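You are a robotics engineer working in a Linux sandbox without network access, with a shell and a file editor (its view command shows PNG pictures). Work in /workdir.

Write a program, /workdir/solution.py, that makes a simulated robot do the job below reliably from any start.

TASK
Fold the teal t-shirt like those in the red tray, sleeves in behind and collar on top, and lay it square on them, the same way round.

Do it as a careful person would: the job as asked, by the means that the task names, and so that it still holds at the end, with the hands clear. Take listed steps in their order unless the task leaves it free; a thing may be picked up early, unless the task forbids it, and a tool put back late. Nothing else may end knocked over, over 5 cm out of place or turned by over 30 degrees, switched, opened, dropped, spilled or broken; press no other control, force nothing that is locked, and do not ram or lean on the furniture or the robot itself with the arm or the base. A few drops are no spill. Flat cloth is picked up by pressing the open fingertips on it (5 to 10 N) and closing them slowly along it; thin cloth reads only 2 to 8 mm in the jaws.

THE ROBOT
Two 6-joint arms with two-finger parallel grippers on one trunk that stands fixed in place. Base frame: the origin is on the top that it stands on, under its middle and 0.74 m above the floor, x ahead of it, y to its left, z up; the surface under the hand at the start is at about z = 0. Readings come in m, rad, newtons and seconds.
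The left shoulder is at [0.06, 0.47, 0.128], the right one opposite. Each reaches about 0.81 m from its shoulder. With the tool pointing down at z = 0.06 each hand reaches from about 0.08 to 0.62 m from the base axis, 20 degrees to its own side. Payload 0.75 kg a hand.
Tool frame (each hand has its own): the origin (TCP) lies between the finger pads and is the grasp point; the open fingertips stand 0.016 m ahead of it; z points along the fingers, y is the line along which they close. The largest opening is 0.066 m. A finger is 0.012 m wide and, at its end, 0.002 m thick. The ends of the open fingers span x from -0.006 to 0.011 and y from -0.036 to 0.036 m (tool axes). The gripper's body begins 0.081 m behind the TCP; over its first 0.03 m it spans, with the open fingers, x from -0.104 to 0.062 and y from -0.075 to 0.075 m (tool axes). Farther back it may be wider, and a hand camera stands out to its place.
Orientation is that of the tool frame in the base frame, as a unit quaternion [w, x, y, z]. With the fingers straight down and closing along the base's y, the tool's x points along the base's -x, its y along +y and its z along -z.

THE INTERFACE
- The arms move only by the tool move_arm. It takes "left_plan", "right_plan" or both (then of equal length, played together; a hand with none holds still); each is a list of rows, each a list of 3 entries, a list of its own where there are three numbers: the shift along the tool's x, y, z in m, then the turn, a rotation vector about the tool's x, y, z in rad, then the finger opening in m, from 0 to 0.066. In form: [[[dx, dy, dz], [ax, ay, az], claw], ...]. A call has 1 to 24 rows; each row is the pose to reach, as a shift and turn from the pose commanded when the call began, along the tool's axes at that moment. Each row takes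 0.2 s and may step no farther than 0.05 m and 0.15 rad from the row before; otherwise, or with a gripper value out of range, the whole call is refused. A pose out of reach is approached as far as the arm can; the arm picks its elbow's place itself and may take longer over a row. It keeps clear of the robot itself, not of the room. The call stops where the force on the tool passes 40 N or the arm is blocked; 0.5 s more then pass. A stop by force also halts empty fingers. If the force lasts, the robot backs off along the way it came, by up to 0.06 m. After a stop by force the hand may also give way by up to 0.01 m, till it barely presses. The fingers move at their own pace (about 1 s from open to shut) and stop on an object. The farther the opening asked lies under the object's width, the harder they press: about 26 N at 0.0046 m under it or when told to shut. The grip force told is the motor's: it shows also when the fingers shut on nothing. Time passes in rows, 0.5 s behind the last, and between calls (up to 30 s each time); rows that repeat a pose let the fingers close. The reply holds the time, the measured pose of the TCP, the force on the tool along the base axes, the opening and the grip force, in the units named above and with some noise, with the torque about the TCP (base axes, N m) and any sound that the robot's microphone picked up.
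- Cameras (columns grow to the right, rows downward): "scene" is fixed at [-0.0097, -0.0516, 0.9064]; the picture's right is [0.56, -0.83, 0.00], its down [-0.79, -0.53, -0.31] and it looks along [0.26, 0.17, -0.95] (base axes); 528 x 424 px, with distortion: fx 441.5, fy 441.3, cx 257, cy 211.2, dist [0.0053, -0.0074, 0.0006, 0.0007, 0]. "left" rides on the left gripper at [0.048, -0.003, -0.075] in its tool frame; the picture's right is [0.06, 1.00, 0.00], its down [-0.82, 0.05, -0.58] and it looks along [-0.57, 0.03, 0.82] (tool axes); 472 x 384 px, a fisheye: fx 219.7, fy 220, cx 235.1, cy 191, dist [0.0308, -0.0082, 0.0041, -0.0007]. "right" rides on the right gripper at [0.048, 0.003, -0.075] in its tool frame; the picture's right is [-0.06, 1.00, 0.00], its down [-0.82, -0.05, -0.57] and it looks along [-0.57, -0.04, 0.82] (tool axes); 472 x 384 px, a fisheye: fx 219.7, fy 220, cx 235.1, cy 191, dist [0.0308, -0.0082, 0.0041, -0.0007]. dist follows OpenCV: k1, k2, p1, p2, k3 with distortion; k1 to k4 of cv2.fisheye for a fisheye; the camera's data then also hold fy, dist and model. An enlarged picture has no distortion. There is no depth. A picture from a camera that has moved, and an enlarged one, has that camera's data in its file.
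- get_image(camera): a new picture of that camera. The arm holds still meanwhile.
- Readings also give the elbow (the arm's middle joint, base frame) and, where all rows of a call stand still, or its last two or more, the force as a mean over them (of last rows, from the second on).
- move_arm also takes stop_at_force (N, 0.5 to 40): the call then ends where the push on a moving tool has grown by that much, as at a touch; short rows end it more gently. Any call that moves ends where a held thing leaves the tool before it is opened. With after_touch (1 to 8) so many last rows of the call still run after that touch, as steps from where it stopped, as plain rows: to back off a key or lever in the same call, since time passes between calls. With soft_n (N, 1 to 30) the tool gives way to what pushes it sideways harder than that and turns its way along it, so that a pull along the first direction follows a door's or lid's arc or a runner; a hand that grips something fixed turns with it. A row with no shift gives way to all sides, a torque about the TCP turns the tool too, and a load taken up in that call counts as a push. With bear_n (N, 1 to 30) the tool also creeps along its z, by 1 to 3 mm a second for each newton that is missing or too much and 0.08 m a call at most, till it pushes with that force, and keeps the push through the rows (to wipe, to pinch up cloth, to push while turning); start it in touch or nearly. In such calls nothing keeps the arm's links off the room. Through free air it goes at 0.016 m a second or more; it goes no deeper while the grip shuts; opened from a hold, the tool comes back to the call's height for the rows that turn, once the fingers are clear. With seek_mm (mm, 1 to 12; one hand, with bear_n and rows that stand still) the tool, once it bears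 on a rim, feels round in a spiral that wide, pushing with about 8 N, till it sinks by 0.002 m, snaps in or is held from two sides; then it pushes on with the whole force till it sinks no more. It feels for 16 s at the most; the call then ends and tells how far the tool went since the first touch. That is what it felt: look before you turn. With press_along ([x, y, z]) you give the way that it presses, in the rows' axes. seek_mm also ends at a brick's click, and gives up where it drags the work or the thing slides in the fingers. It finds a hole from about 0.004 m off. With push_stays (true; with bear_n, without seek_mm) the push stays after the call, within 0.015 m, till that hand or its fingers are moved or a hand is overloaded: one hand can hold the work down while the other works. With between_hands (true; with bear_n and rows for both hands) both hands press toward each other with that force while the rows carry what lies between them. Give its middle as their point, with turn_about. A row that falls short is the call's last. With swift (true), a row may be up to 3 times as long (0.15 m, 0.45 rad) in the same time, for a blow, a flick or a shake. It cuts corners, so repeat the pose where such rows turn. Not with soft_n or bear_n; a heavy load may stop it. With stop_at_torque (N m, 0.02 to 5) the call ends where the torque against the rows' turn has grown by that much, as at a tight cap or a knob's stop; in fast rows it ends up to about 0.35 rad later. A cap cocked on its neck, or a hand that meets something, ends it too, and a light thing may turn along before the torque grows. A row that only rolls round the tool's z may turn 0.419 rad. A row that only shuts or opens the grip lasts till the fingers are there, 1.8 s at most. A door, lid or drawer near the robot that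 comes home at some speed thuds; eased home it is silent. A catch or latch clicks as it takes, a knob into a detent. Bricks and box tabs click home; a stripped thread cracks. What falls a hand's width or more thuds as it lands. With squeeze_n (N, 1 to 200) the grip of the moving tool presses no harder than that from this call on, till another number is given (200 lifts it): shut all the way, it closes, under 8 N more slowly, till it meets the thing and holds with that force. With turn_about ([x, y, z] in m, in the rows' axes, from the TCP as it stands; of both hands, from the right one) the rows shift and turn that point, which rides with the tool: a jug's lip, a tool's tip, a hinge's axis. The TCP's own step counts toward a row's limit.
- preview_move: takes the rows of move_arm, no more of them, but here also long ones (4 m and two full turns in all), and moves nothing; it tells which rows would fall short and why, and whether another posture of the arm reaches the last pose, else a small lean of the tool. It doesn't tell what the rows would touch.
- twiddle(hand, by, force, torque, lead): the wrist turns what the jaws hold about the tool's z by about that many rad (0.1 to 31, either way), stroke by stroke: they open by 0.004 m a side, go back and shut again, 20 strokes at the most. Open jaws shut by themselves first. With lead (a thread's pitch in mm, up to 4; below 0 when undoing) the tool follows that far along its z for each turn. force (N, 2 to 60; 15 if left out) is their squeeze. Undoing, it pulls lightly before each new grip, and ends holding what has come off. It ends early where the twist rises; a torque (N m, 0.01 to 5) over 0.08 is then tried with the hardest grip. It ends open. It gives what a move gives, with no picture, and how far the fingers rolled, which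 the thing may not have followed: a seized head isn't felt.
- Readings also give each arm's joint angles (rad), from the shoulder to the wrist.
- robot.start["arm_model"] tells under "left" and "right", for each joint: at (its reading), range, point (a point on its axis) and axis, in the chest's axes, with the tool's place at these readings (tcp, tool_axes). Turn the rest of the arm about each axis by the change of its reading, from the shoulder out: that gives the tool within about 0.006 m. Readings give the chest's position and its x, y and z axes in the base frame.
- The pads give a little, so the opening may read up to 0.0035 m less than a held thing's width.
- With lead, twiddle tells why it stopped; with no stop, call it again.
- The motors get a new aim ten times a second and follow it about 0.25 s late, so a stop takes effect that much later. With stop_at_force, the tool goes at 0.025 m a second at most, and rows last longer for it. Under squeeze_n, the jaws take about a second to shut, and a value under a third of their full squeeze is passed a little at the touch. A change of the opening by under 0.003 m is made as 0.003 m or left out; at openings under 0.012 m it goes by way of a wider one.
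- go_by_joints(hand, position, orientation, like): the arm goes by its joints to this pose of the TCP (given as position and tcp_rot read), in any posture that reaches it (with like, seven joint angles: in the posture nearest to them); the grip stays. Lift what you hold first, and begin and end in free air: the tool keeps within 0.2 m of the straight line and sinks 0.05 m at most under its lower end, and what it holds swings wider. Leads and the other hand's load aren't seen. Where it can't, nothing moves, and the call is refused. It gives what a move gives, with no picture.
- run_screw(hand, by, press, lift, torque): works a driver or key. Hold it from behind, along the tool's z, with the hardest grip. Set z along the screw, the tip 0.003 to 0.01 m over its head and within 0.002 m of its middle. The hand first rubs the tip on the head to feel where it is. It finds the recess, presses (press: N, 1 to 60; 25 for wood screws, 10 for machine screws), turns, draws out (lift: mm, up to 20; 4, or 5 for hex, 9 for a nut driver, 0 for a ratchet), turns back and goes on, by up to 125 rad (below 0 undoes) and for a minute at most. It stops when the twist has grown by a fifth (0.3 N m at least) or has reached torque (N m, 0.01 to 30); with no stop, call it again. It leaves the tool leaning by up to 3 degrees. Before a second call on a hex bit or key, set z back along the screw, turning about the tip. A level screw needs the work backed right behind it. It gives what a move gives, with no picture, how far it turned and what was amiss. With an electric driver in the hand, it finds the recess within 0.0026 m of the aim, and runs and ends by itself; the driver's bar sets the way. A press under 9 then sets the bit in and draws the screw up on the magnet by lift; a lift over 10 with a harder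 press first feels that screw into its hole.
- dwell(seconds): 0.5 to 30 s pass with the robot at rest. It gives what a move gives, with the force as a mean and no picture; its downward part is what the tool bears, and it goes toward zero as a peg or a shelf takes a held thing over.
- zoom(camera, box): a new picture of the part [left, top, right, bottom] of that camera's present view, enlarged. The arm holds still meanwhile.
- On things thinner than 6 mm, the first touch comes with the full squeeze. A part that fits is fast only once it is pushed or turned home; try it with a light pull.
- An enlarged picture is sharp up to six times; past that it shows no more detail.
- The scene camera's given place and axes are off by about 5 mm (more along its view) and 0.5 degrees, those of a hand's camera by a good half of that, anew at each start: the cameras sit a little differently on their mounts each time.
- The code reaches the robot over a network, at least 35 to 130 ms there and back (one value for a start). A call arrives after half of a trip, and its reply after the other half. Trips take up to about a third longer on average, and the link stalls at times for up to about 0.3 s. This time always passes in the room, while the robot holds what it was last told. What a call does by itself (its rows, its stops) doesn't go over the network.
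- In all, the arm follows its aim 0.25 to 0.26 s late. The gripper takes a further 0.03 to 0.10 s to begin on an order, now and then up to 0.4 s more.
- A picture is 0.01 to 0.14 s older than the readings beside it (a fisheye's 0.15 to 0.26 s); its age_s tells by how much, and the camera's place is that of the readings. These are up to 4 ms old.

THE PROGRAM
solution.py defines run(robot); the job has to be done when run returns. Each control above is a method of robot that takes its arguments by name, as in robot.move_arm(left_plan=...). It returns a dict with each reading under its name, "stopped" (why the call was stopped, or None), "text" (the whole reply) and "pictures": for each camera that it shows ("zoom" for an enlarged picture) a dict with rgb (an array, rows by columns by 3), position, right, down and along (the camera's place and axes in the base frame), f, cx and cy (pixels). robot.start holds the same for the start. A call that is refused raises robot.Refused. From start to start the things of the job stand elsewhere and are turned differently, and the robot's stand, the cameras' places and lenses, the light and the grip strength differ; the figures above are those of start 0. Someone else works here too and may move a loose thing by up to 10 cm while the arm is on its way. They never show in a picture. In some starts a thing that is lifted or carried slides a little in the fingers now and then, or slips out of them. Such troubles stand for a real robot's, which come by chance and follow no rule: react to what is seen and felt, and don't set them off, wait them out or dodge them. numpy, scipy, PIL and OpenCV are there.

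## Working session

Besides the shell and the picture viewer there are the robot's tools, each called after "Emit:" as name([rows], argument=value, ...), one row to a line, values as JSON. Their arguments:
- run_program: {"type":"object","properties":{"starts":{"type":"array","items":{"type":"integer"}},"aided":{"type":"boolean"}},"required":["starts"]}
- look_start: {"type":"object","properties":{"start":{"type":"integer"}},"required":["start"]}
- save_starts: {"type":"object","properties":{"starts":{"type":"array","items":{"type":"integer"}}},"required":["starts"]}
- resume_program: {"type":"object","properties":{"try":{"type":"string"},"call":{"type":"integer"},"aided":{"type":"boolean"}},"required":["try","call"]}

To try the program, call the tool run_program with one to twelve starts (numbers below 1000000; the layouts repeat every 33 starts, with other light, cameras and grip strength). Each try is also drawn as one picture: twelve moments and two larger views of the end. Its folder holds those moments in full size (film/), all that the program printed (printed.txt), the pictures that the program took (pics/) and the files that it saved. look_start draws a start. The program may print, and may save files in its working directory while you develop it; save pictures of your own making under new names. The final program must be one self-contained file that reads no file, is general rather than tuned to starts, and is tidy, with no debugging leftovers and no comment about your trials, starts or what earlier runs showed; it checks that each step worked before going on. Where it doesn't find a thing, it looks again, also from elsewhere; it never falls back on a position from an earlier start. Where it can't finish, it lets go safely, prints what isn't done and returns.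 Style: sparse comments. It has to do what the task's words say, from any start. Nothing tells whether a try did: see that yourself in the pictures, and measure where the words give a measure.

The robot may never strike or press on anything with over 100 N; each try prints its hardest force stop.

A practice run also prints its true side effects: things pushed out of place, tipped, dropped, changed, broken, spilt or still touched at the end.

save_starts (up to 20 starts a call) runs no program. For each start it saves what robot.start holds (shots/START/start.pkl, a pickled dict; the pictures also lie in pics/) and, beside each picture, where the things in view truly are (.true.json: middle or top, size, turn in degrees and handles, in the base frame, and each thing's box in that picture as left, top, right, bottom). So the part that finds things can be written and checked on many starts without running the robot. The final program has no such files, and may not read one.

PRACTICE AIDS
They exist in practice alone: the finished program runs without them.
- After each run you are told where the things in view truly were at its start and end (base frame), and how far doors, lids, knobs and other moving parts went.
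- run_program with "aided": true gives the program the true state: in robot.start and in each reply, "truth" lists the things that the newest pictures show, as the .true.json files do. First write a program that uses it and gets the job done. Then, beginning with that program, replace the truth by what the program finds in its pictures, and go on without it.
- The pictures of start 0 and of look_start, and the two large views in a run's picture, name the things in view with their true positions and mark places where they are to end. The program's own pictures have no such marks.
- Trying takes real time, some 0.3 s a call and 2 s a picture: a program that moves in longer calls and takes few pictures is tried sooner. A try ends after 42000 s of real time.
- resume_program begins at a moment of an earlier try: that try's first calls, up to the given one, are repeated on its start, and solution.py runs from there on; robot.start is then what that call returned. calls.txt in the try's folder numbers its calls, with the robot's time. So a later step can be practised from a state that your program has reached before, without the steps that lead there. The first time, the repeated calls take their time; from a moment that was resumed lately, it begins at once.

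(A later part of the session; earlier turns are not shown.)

View /workdir/tmp/v.png

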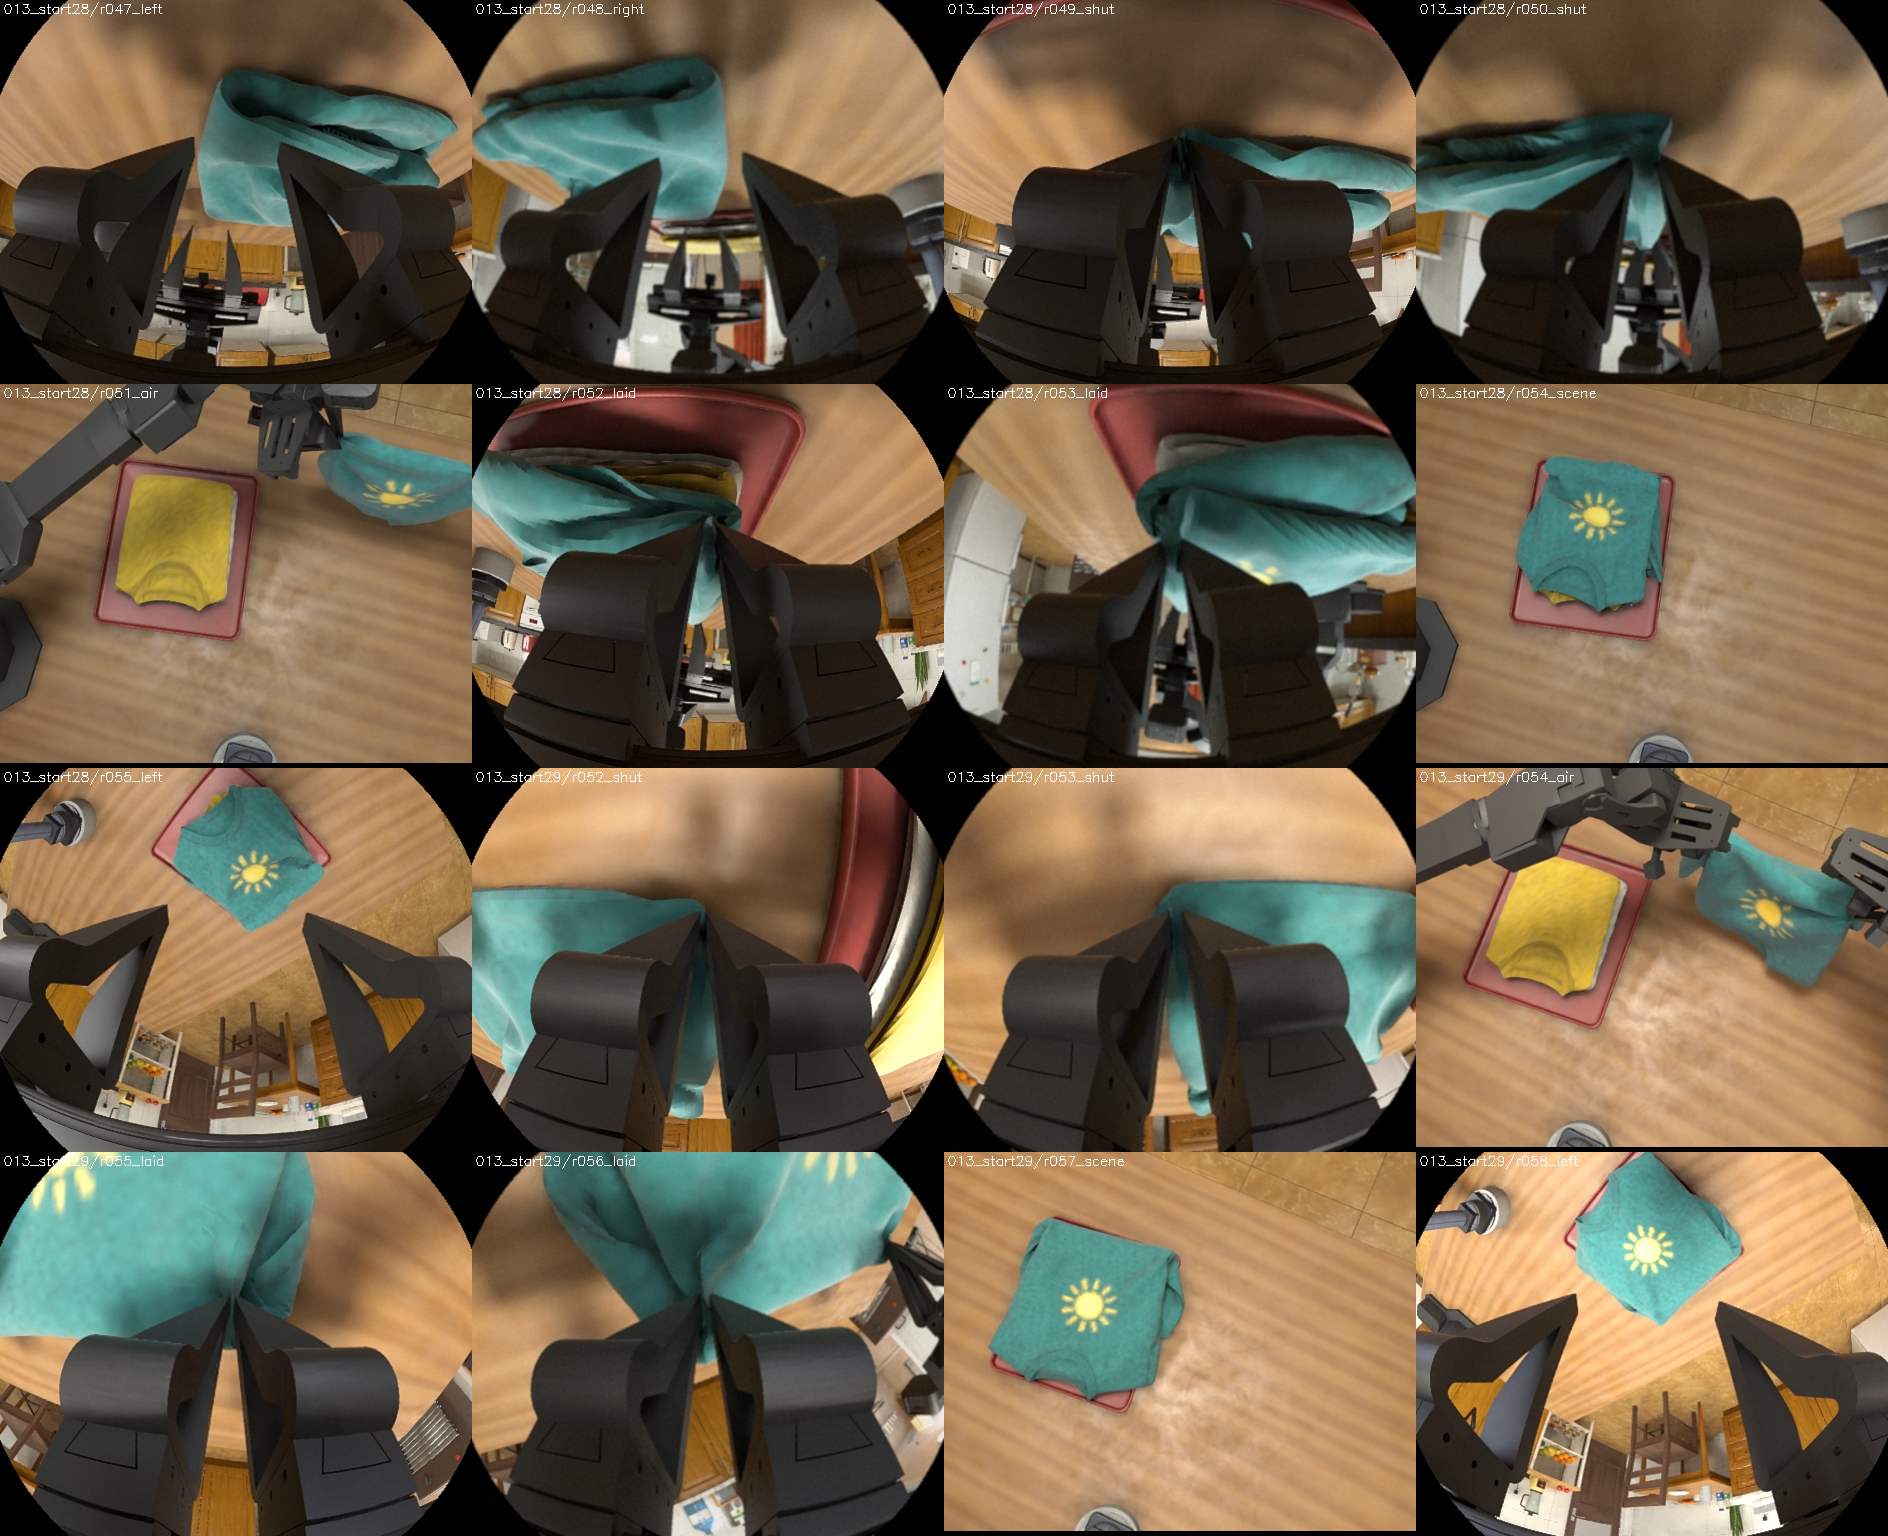

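```bash
cd /workdir && cat build.sh && cat src/motion.py src/dev.py
```

```text
#!/bin/bash
cd /workdir; cat src/motion.py src/dev.py src/vision.py src/tray.py src/hands.py "$@" > solution.py
import numpy as np
import cv2
from scipy import ndimage
from scipy.optimize import least_squares, minimize
from scipy.spatial.transform import Rotation, Slerp

HANDS = ("left", "right")
SHOULDER = {"left": np.array([0.06, 0.47, 0.128]), "right": np.array([0.06, -0.47, 0.128])}
UPPER_ARM, FOREARM, HAND = 0.306, 0.3, 0.2
TIP = np.array([0.004, 0, 0.016])
SQUEEZE = 15


def at(p, z):
    return np.array([p[0], p[1], z], float)


def unit(v):
    return np.asarray(v, float) / max(np.linalg.norm(v), 1e-9)


def angle(v):
    return np.arctan2(v[1], v[0])


def along(a):
    return np.array([np.cos(a), np.sin(a)])


def wrap(a, period=2 * np.pi):
    return (a + period / 2) % period - period / 2


def heading(hand, p):
    return angle(np.asarray(p)[:2] - SHOULDER[hand][:2])


def upright(yaw, lean=0.0, dip=0.0):
    """Fingers down and closing across yaw; lean tips them toward yaw, dip toward its left."""
    return Rotation.from_euler("ZYX", [yaw, np.pi - lean, -dip]).as_matrix()


def in_reach(hand, p, fingers):
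    """Whether the arm gets to p with the fingers pointing along each row of fingers."""
    wrist = p - HAND * fingers - SHOULDER[hand]
    flat, far = np.hypot(wrist[:, 0], wrist[:, 1]), np.linalg.norm(wrist, axis=1)
    rise = np.arctan2(wrist[:, 2], flat) + np.arccos(np.clip(
        (UPPER_ARM ** 2 + far ** 2 - FOREARM ** 2) / (2 * UPPER_ARM * far), -1, 1))
    elbow = UPPER_ARM * np.c_[wrist[:, :2] * (np.cos(rise) / flat)[:, None], np.sin(rise)]
    bend = np.sum((wrist - elbow) * fingers, axis=1) / FOREARM
    return (far < 0.585) & (far > 0.16) & (bend > np.cos(1.95))


def reaching(hand, p, rot):
    """rot, tipped away from the shoulder as little as is needed to get to p."""
    if in_reach(hand, p, rot[None, :, 2])[0]:
        return rot
    side = at(along(heading(hand, p) - np.pi / 2), 0)
    turns = Rotation.from_rotvec(np.arange(0, 1.9, 0.01)[:, None] * side)
    fingers = turns.apply(rot[:, 2])
    good = in_reach(hand, p, fingers)
    best = np.argmax(good) if good.any() else np.argmax(fingers @ (p - SHOULDER[hand]))
    return turns[int(best)].as_matrix() @ rot


def pinch_pose(hand, xy, closing, least_lean=0.0):
    """The orientation nearest to the wanted closing line that sets both fingertips down at xy."""
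    ahead = heading(hand, xy)
    off = wrap(angle(closing) - np.pi / 2 - ahead, np.pi)
    leans = np.arange(least_lean, 0.8, 0.02)
    for share in np.linspace(1, 0, 11):
        yaw = ahead + off * share
        fingers = np.c_[np.sin(leans)[:, None] * along(yaw), -np.cos(leans)]
        good = in_reach(hand, at(xy, 0.04), fingers) & (leans < max(0.8 - 0.25 * share, least_lean + 0.2))
        if good.any():
            return upright(yaw, leans[np.argmax(good)])
    return None


class Arms:
    def __init__(self, robot):
        self.robot, self.reading = robot, robot.start
        self.aim, self.rot, self.claw = {}, {}, {}
        for hand in HANDS:
            self.resync(hand)
            self.claw[hand] = min(self.width(hand), 0.066)

    def place(self, hand):
        return np.array(self.reading[hand + "_position"])

    def facing(self, hand):
        return Rotation.from_quat(np.roll(self.reading[hand + "_tcp_rot"], -1)).as_matrix()

    def width(self, hand):
        return self.reading[hand + "_grip_width"]

    def force(self, hand):
        return np.array(self.reading[hand + "_force"])

    def resync(self, hand):
        self.aim[hand], self.rot[hand] = self.place(hand), self.facing(hand)

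    def play(self, rows, **options):
        """Runs rows of (place, orientation, opening) for each hand; False if they were cut short."""
        for first in range(0, len(next(iter(rows.values()))), 24):
            part = {hand: rows[hand][first:first + 24] for hand in rows}
            plans = {hand + "_plan": [[(self.rot[hand].T @ (p - self.aim[hand])).tolist(),
                                       Rotation.from_matrix(self.rot[hand].T @ rot).as_rotvec().tolist(),
                                       float(claw)] for p, rot, claw in part[hand]] for hand in part}
            self.reading = self.robot.move_arm(**plans, **options)
            for hand in part:
                self.aim[hand], self.rot[hand], self.claw[hand] = part[hand][-1]
            log_move(self, part)  #DEV
            if self.reading["stopped"]:
                for hand in part:
                    self.resync(hand)
                return False
        return True

    def route(self, ways, step=0.047):
        """Rows through each hand's waypoints (place, orientation, opening); None keeps an entry."""
        count = max(len(way) for way in ways.values())
        dense, cost = {}, np.full(6 * count, 1e-6)
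        for hand, way in ways.items():
            last = (self.aim[hand], self.rot[hand], self.claw[hand])
            poses = [last]
            for point in list(way) + [(None, None, None)] * (count - len(way)):
                p, rot, claw = (old if new is None else new for old, new in zip(last, point))
                p, turn = np.asarray(p, float), Rotation.from_matrix(last[1].T @ rot).as_rotvec()
                for t in np.arange(1, 7) / 6:
                    q = last[0] + (p - last[0]) * t
                    poses.append((q, reaching(hand, q, last[1] @ Rotation.from_rotvec(turn * t).as_matrix()), claw))
                last = (p, rot, claw)
            places, rots = np.array([p[0] for p in poses]), Rotation.from_matrix([p[1] for p in poses])
            cost = np.maximum.reduce([cost, np.linalg.norm(np.diff(places, axis=0), axis=1) / step,
                                      (rots[:-1].inv() * rots[1:]).magnitude() / max(0.145, 3 * step)])
            dense[hand] = places, rots, [p[2] for p in poses]
        clock = np.r_[0, np.cumsum(cost)]
        ticks = np.linspace(0, clock[-1], int(np.ceil(clock[-1])) + 1)[1:]
        return {hand: list(zip(np.stack([np.interp(ticks, clock, c) for c in places.T], axis=1),
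                               Slerp(clock, rots)(ticks).as_matrix(),
                               [claws[i] for i in np.searchsorted(clock, ticks)]))
                for hand, (places, rots, claws) in dense.items()}

    def move(self, ways, step=0.047, **options):
        return self.play(self.route(ways, step), **options)

    def grip(self, hands, claw):
        return self.play({hand: [(self.aim[hand], self.rot[hand], claw)] for hand in hands}, squeeze_n=SQUEEZE)
import time as _time, pickle as _pickle, builtins as _builtins
_D={'f':None,'n':0,'t0':_time.time(),'truth':None}
def log(*a):
    if _D['f'] is None: _D['f']=open('log.txt','w')
    with np.printoptions(precision=3,suppress=True,linewidth=200): _builtins.print(*a,file=_D['f'],flush=True)
def log_move(s,part):
    L=s.reading; _D['calls']=_D.get('calls',0)+1
    log(f"  mv{_D['calls']} t={L['time_s']} w={_time.time()-_D['t0']:.0f} n={len(next(iter(part.values())))}",L['stopped'] or '',
        *[f"| {h[0]} {np.round(s.place(h),3).tolist()} e{np.round(1000*(s.place(h)-s.aim[h])).astype(int).tolist()} r{np.degrees(Rotation.from_matrix(s.facing(h)@s.rot[h].T).magnitude()):.0f} F{np.round(s.force(h)).astype(int).tolist()} g{1000*s.width(h):.1f}/{L[h+'_grip_force']:.0f}" for h in part])
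    if L['stopped'] or any(np.linalg.norm(s.place(h)-s.aim[h])>0.022 for h in part): log('   TEXT',L['text'].split('time_s')[0][:400],L['text'][-300:].replace(chr(10),' '))
def keep(arms,r,name):
    _D['n']+=1; _D['calls']=_D.get('calls',0)+1; _D['truth']=r.get('truth')
    r=dict(r); r['pictures']={k:{a:b for a,b in p.items() if a!='masks'} for k,p in r['pictures'].items()}; r['readings']={k:v for k,v in arms.reading.items() if k not in('pictures','truth','text')}
    _pickle.dump(r,open(f"r{_D['n']:03d}_{name}.pkl",'wb'))
    log(f"  pic{_D['n']} call{_D['calls']} {name}")
def shot(arms,cam,name=None,box=None):
    r=arms.robot.get_image(camera=cam) if box is None else arms.robot.zoom(camera=cam,box=[int(x) for x in box])
    keep(arms,r,name or cam); return r['pictures'][cam if box is None else 'zoom']
def truth(name='teal'): return ([t for t in _D['truth'] or [] if name in t['name']]+[None])[0]
```

```bash
cd /workdir && cat src/vision.py src/tray.py
```

```text
CELL = 0.002
CORNER = np.array([-0.1, -0.64])
GRID = CORNER + CELL * np.stack(np.meshgrid(np.arange(440), np.arange(640), indexing="ij"), axis=-1)

# Half of the shirt's outline from the hem's middle to the neck: across, then up.
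PATTERN = np.array([[0, 0], [0.158, 0], [0.159, 0.255], [0.204, 0.252], [0.245, 0.336],
                    [0.128, 0.397], [0.06, 0.424], [0.05, 0.436], [0.025, 0.427], [0, 0.425]])
HALF, SHOULDER_TOP, LENGTH = PATTERN[1, 0], PATTERN[5, 1], PATTERN[-1, 1]


class Frame:
    """A place and direction on the table, with coordinates across (to the left) and up."""

    def __init__(self, origin, turn):
        self.origin, self.turn = np.asarray(origin, float), turn
        self.up, self.across = along(turn), along(turn + np.pi / 2)

    def point(self, p):
        return self.origin + np.asarray(p, float) @ np.array([self.across, self.up])

    def local(self, p):
        return (np.asarray(p, float) - self.origin) @ np.array([self.across, self.up]).T


def pixels(picture, points):
    d = points - picture["position"]
    x, y, z = d @ picture["right"], d @ picture["down"], d @ picture["along"]
    k = picture.get("dist")
    if picture.get("model") == "fisheye":
        r = np.hypot(x, y) + 1e-9
        t = np.arctan2(r, z)
        scale = np.where(t < 1.1, t * np.polyval([*k[3::-1], 1], t * t) / r, 1e3)
    else:
        scale = 1 / np.maximum(z, 1e-3)
        if k is not None:
            scale = scale * np.polyval([k[1], k[0], 1], np.minimum((x * x + y * y) * scale ** 2, 1))
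    return ((picture["cx"] + picture["f"] * x * scale).astype(np.float32),
            (picture["cy"] + picture.get("fy", picture["f"]) * y * scale).astype(np.float32))


def project(picture, layer, points, height):
    u, v = pixels(picture, np.concatenate([points, np.full(points.shape[:-1] + (1,), height)], axis=-1))
    return cv2.remap(layer.astype(np.float32), u, v, cv2.INTER_LINEAR)


def opened(mask, size):
    return cv2.morphologyEx(mask.astype(np.uint8), cv2.MORPH_OPEN, np.ones((size, size))) > 0


def grown(mask, size):
    return cv2.dilate(mask.astype(np.uint8), cv2.getStructuringElement(cv2.MORPH_ELLIPSE, (size, size))) > 0


def fingers(picture):
    """Where the fingers lie in a hand's picture."""
    rows, columns = np.indices(picture["rgb"].shape[:2])
    if "opening" not in picture:
        return rows < 0
    outward = np.abs(columns - picture["cx"]) - 1170 * picture["opening"]
    return (rows > picture["cy"] - 60 + 0.2 * outward) & (outward > 0.12 * (rows - picture["cy"]) - 6)


def colours(picture):
    """Masks of the picture: teal, red, yellow, and what the robot's own dark parts don't hide."""
    if "masks" not in picture:
        r, g, b = np.moveaxis(np.log(cv2.GaussianBlur(picture["rgb"].astype(np.float32), (0, 0), 0.8) + 4), -1, 0)
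        cool, blue = g - r, b - g
        teal = opened((cool > 0.15) & (cool - blue > 0.2) & (blue > -0.25) & (g > np.log(24)), 2)
        hidden = opened(~teal & (g < np.log(125)) & ((cool + blue > -0.16) | (g < np.log(22))), 5)
        picture["masks"] = {"teal": teal, "seen": (teal | ~grown(hidden, 5)) & ~fingers(picture),
                            "red": opened((cool - 0.8 * blue < -0.18) & (blue > -0.25), 2),
                            "yellow": opened((blue < -0.35) & (cool > 0.05 + 0.3 * blue), 2)}
    return picture["masks"]


def signs(picture, points, height, colour="teal"):
    """Over points at a height: 1 where the colour is, -1 where it isn't, 0 where that isn't seen."""
    masks = colours(picture)
    return project(picture, masks["seen"] * (2.0 * masks[colour] - 1), points, height)


def sample(raster, points):
    index = (np.asarray(points) - CORNER) / CELL
    return ndimage.map_coordinates(raster, np.moveaxis(index, -1, 0), order=1, mode="nearest")


def largest(mask):
    labels, count = ndimage.label(mask)
    return labels == 1 + np.argmax(np.bincount(labels.ravel(), minlength=2)[1:]) if count else mask


def shift_to_match(raster, picture, spot, height, spread, limit):
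    """How far the picture shows the raster's teal shape around spot shifted, and how well they agree."""
    inner, outer = int(2.2 * spread / CELL), int(limit / CELL)
    steps = np.arange(-inner - outer, inner + outer + 1) * CELL
    offsets = np.stack(np.meshgrid(steps, steps, indexing="ij"), axis=-1)
    middle = offsets[outer:-outer, outer:-outer]
    wanted = (sample(raster, spot + middle) * np.exp(-(middle ** 2).sum(-1) / (2 * spread ** 2))).astype(np.float32)
    seen = signs(picture, spot + offsets, height)
    overlap = cv2.matchTemplate(np.abs(seen), np.abs(wanted), cv2.TM_CCORR) / np.abs(wanted).sum()
    agreement = cv2.matchTemplate(seen, wanted, cv2.TM_CCORR) / np.abs(wanted).sum() / (overlap + 0.01)
    shifts = offsets[inner:-inner, inner:-inner]
    best = np.unravel_index(np.argmax(agreement - 0.06 * (shifts ** 2).sum(-1) / limit ** 2), agreement.shape)
    return shifts[best], agreement[best]


def turned(picture, turn):
    rot = Rotation.from_rotvec(turn)
    return dict(picture, **{axis: rot.apply(picture[axis]) for axis in ("right", "down", "along")})


class View:
    """The table from above, put together from pictures."""

    def __init__(self, picture, height=0.004):
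        self.height, self.pictures = height, [picture]
        self.teal = signs(picture, GRID, height)
        self.trace()

    def add(self, picture):
        """Fills unseen parts from a hand's picture, whose aim is first matched to what is known."""
        border = grown(self.shape, 31) & grown(~self.shape, 31) & (np.abs(self.teal) > 0.9)
        if border.sum() > 300:
            points, known = GRID[border][None, ::5], self.teal[border][::5]
            masks = colours(picture)
            layer = masks["seen"] * (2.0 * masks["teal"] - 1)
            turn = np.zeros(3)
            for blur in (8, 2):
                soft, seen = (cv2.GaussianBlur(m.astype(np.float32), (0, 0), blur) for m in (layer, masks["seen"]))

                def mismatch(t):
                    camera = turned(picture, t)
                    cover = project(camera, seen, points, self.height)[0]
                    return (t @ t - project(camera, soft, points, self.height)[0] @ known / (cover.sum() + 20))

                turn = minimize(mismatch, turn, method="Nelder-Mead", options={
                    "initial_simplex": turn + np.r_[np.zeros((1, 3)), np.eye(3) * blur * 0.005],
                    "xatol": 1e-3, "fatol": 1e-3}).x
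            picture = turned(picture, turn)
        self.pictures.append(picture)
        self.teal = np.clip(self.teal + 2 * (1 - np.abs(self.teal)) * signs(picture, GRID, self.height), -1, 1)
        self.trace()

    def trace(self):
        self.shape = ndimage.binary_fill_holes(largest(opened(self.teal > 0.05, 2)))
        self.area = self.shape.sum() * CELL ** 2
        unseen = opened(~self.shape & (self.teal > -0.5), 3)
        self.sign = np.where(self.shape, 1, np.where(unseen, 0, -1)).astype(np.float32)
        rim = self.shape & grown(~self.shape, 3)
        self.cut = GRID[rim & grown(unseen, 5)]
        self.outline = GRID[rim]
        mask = self.shape.astype(np.uint8)
        self.depth = CELL * np.where(self.shape, cv2.distanceTransform(mask, cv2.DIST_L2, 5) - 0.5,
                                     0.5 - cv2.distanceTransform(1 - mask, cv2.DIST_L2, 5))

    def layer(self, pick):
        """pick(picture) over the table, from the first picture that sees each place."""
        out, todo = np.zeros(self.shape.shape, np.float32), np.ones(self.shape.shape, bool)
        for picture in self.pictures:
            here = todo & (project(picture, colours(picture)["seen"], GRID, self.height) > 0.9)
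            out[here] = project(picture, pick(picture), GRID, self.height)[here]
            todo &= ~here
        return out

    def edge(self, start, direction):
        """Where the way from start along direction leaves the cloth."""
        way = start + np.arange(0, 0.5, 0.001)[:, None] * direction
        return way[np.argmax(sample(self.depth, way) < 0)]


def stitches(corners, pitch=0.008):
    """Points along a half outline and its mirror image."""
    points = np.concatenate([np.linspace(a, b, int(np.linalg.norm(b - a) / pitch) + 1, endpoint=False)
                             for a, b in zip(corners[:-1], corners[1:])])
    return np.r_[points, points * [-1, 1]]


HEM_PART = stitches(np.r_[PATTERN[:2], [[HALF, 0.17]]])
TOP_PART = stitches(PATTERN[5:])


def misfit(view, frame, points):
    return np.abs(sample(view.depth, frame.point(points)))


def fit(view, frame, points):
    found = least_squares(lambda q: sample(view.depth, Frame(q[:2], q[2]).point(points)),
                          [*frame.origin, frame.turn], loss="cauchy", f_scale=0.003,
                          x_scale=[0.01, 0.01, 0.05], max_nfev=25)
    return Frame(found.x[:2], found.x[2])


def find_hem(view):
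    """The shirt's frame from its hem and sides, and the share of them that the outline shows."""
    contour = max(cv2.findContours(view.shape.astype(np.uint8), cv2.RETR_EXTERNAL, cv2.CHAIN_APPROX_NONE)[0], key=len)
    corners = CORNER + CELL * cv2.approxPolyDP(cv2.convexHull(contour), 0.006 / CELL, True)[:, 0, ::-1]
    middle = GRID[view.shape].mean(axis=0)
    guesses = []
    for a in corners:
        for b in corners:
            frame = Frame((a + b) / 2, angle(b - a) - np.pi / 2)
            if abs(np.linalg.norm(b - a) - 2 * HALF) < 0.06 and frame.local(middle)[1] > 0:
                guesses.append((np.minimum(misfit(view, frame, HEM_PART), 0.03).mean(), frame))
    best = None, 0.0
    for _, frame in sorted(guesses, key=lambda guess: guess[0])[:4]:
        frame = fit(view, frame, HEM_PART)
        share = np.mean(np.exp(-(misfit(view, frame, HEM_PART) / 0.012) ** 2))
        if share > best[1]:
            best = frame, share
    return best


def find_ends(view):
    """The two points of the outline that lie farthest apart."""
    hull = cv2.convexHull(view.outline.astype(np.float32))[:, 0].astype(float)
    far = np.linalg.norm(hull[:, None] - hull, axis=-1)
    return hull[list(np.unravel_index(np.argmax(far), far.shape))]


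def beyond(frame, size, points):
    """How far the points lie outside the rectangle of that size around the frame's origin."""
    return (np.abs(frame.local(points)) - np.asarray(size) / 2).max(axis=-1)


def rectangle(outline, turn):
    """The rectangle that most of the outline follows: its middle's frame, and its width and length."""
    span = np.percentile(Frame((0, 0), turn).local(outline), [5, 95], axis=0)
    guess = [*Frame((0, 0), turn).point(span.mean(axis=0)), turn, *(span[1] - span[0])]
    q = least_squares(lambda q: beyond(Frame(q[:2], q[2]), q[3:], outline), guess, loss="soft_l1",
                      f_scale=0.004, x_scale=[0.01, 0.01, 0.05, 0.01, 0.01], max_nfev=40).x
    return Frame(q[:2], q[2]), q[3:]


TRAY, RIM = np.array([0.245, 0.29]), 0.012
PILE, PILE_TOP = np.array([0.185, 0.218]), 0.046


def rim_points(picture):
    """The tray's outer edge, where the picture shows it against the table."""
    red = signs(picture, GRID, RIM, "red")
    shape = largest(grown(red > 0.05, 9)) & (red > 0.05)
    if shape.sum() < 100:
        return np.zeros((0, 2))
    hull = cv2.convexHull(np.argwhere(shape)[:, ::-1].astype(np.int32))
    inside = cv2.fillConvexPoly(np.zeros(shape.shape, np.uint8), hull, 1) > 0
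    cloth = (signs(picture, GRID, RIM, "yellow") > 0) | (signs(picture, GRID, RIM) > 0)
    clear = ~shape & grown(~inside, 5) & (red < -0.05) & ~grown(cloth, 3)
    return GRID[shape & grown(clear, 3) & ~grown(opened(np.abs(red) < 0.05, 2), 7)]


def adjusted(picture, error):
    """The picture with its camera's usual errors of turn and place applied so many times."""
    turn = (0.05 if "opening" in picture else 0.009) * error[:3]
    return dict(turned(picture, turn), position=picture["position"] + 0.005 * error[3:])


def fit_tray(pictures):
    """The tray's frame (either way round), the first picture put right, and the rim's share that it shows."""
    rims = [rim_points(picture) for picture in pictures]
    if len(rims[0]) < 100:
        return None, pictures[0], 0.0
    axes = [np.array([picture[axis] for axis in ("right", "down", "along")]) for picture in pictures]
    rays = [(np.c_[rim, np.full(len(rim), RIM)] - picture["position"]) @ axis.T
            for rim, picture, axis in zip(rims, pictures, axes)]

    def gaps(q, i):
        camera = adjusted(pictures[i], q[3 + 6 * i:9 + 6 * i])
        ray = rays[i] @ np.array([camera[axis] for axis in ("right", "down", "along")])
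        points = camera["position"][:2] + ray[:, :2] * (RIM - camera["position"][2]) / ray[:, 2:]
        return beyond(Frame(q[:2], q[2]), TRAY - CELL, points)

    def solve(q, reach):
        def misses(q):
            rim = [np.arctan(gaps(q, i) / reach) * min(reach, 0.01) / 0.003 for i in range(len(q) // 6)]
            return np.concatenate(rim + [q[3:]])
        return least_squares(misses, q, x_scale=np.r_[0.01, 0.01, 0.05, np.ones(len(q) - 3)], max_nfev=30)

    middle, _, turn = cv2.minAreaRect(rims[0].astype(np.float32))
    q = min((solve(np.r_[middle, np.radians(turn + quarter), np.zeros(6)], 0.01) for quarter in (0, 90)),
            key=lambda found: found.cost).x
    q = solve(solve(np.r_[q, np.zeros(6 * len(pictures) - 6)], 0.015).x, 0.003).x
    share = np.sum(np.abs(gaps(q, 0)) < 0.003) * CELL / (1.8 * TRAY.sum())
    log('  tray', q[:2], np.degrees(q[2]).round(1), q[3:], [len(rim) for rim in rims], round(share, 2))  #DEV
    return Frame(q[:2], q[2]), adjusted(pictures[0], q[3:9]), share


def creases(picture, frame, height, reach=0.13):
    """Points in the frame, and how much darker each is than its surroundings."""
    steps = np.arange(-reach, reach, CELL)
    points = np.stack(np.meshgrid(steps, steps, indexing="ij"), axis=-1)
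    light = project(picture, np.log(picture["rgb"].sum(axis=-1) + 12.0), frame.point(points), height)
    light = cv2.GaussianBlur(light, (0, 0), 0.8)
    return points, cv2.morphologyEx(light, cv2.MORPH_BLACKHAT, cv2.getStructuringElement(cv2.MORPH_ELLIPSE, (9, 9)))


def neckline(picture, frame, height):
    """How clearly a front neckline shows at the frame's upper end, and where its middle is across."""
    points, dark = creases(picture, frame, height)
    turns = np.linspace(-1.15, 1.15, 21)
    scores = {}
    for across in np.arange(-0.024, 0.025, 0.002):
        for up in np.arange(0.07, 0.115, 0.002):
            arc = np.c_[across + 0.056 * np.sin(turns), up - 0.058 * np.cos(turns)]
            line = ndimage.map_coordinates(dark, ((arc - points[0, 0]) / CELL).T, order=1)
            scores[across, up] = np.mean(np.sort(line)[:15])
    best = max(scores, key=scores.get)
    return scores[best], best
```

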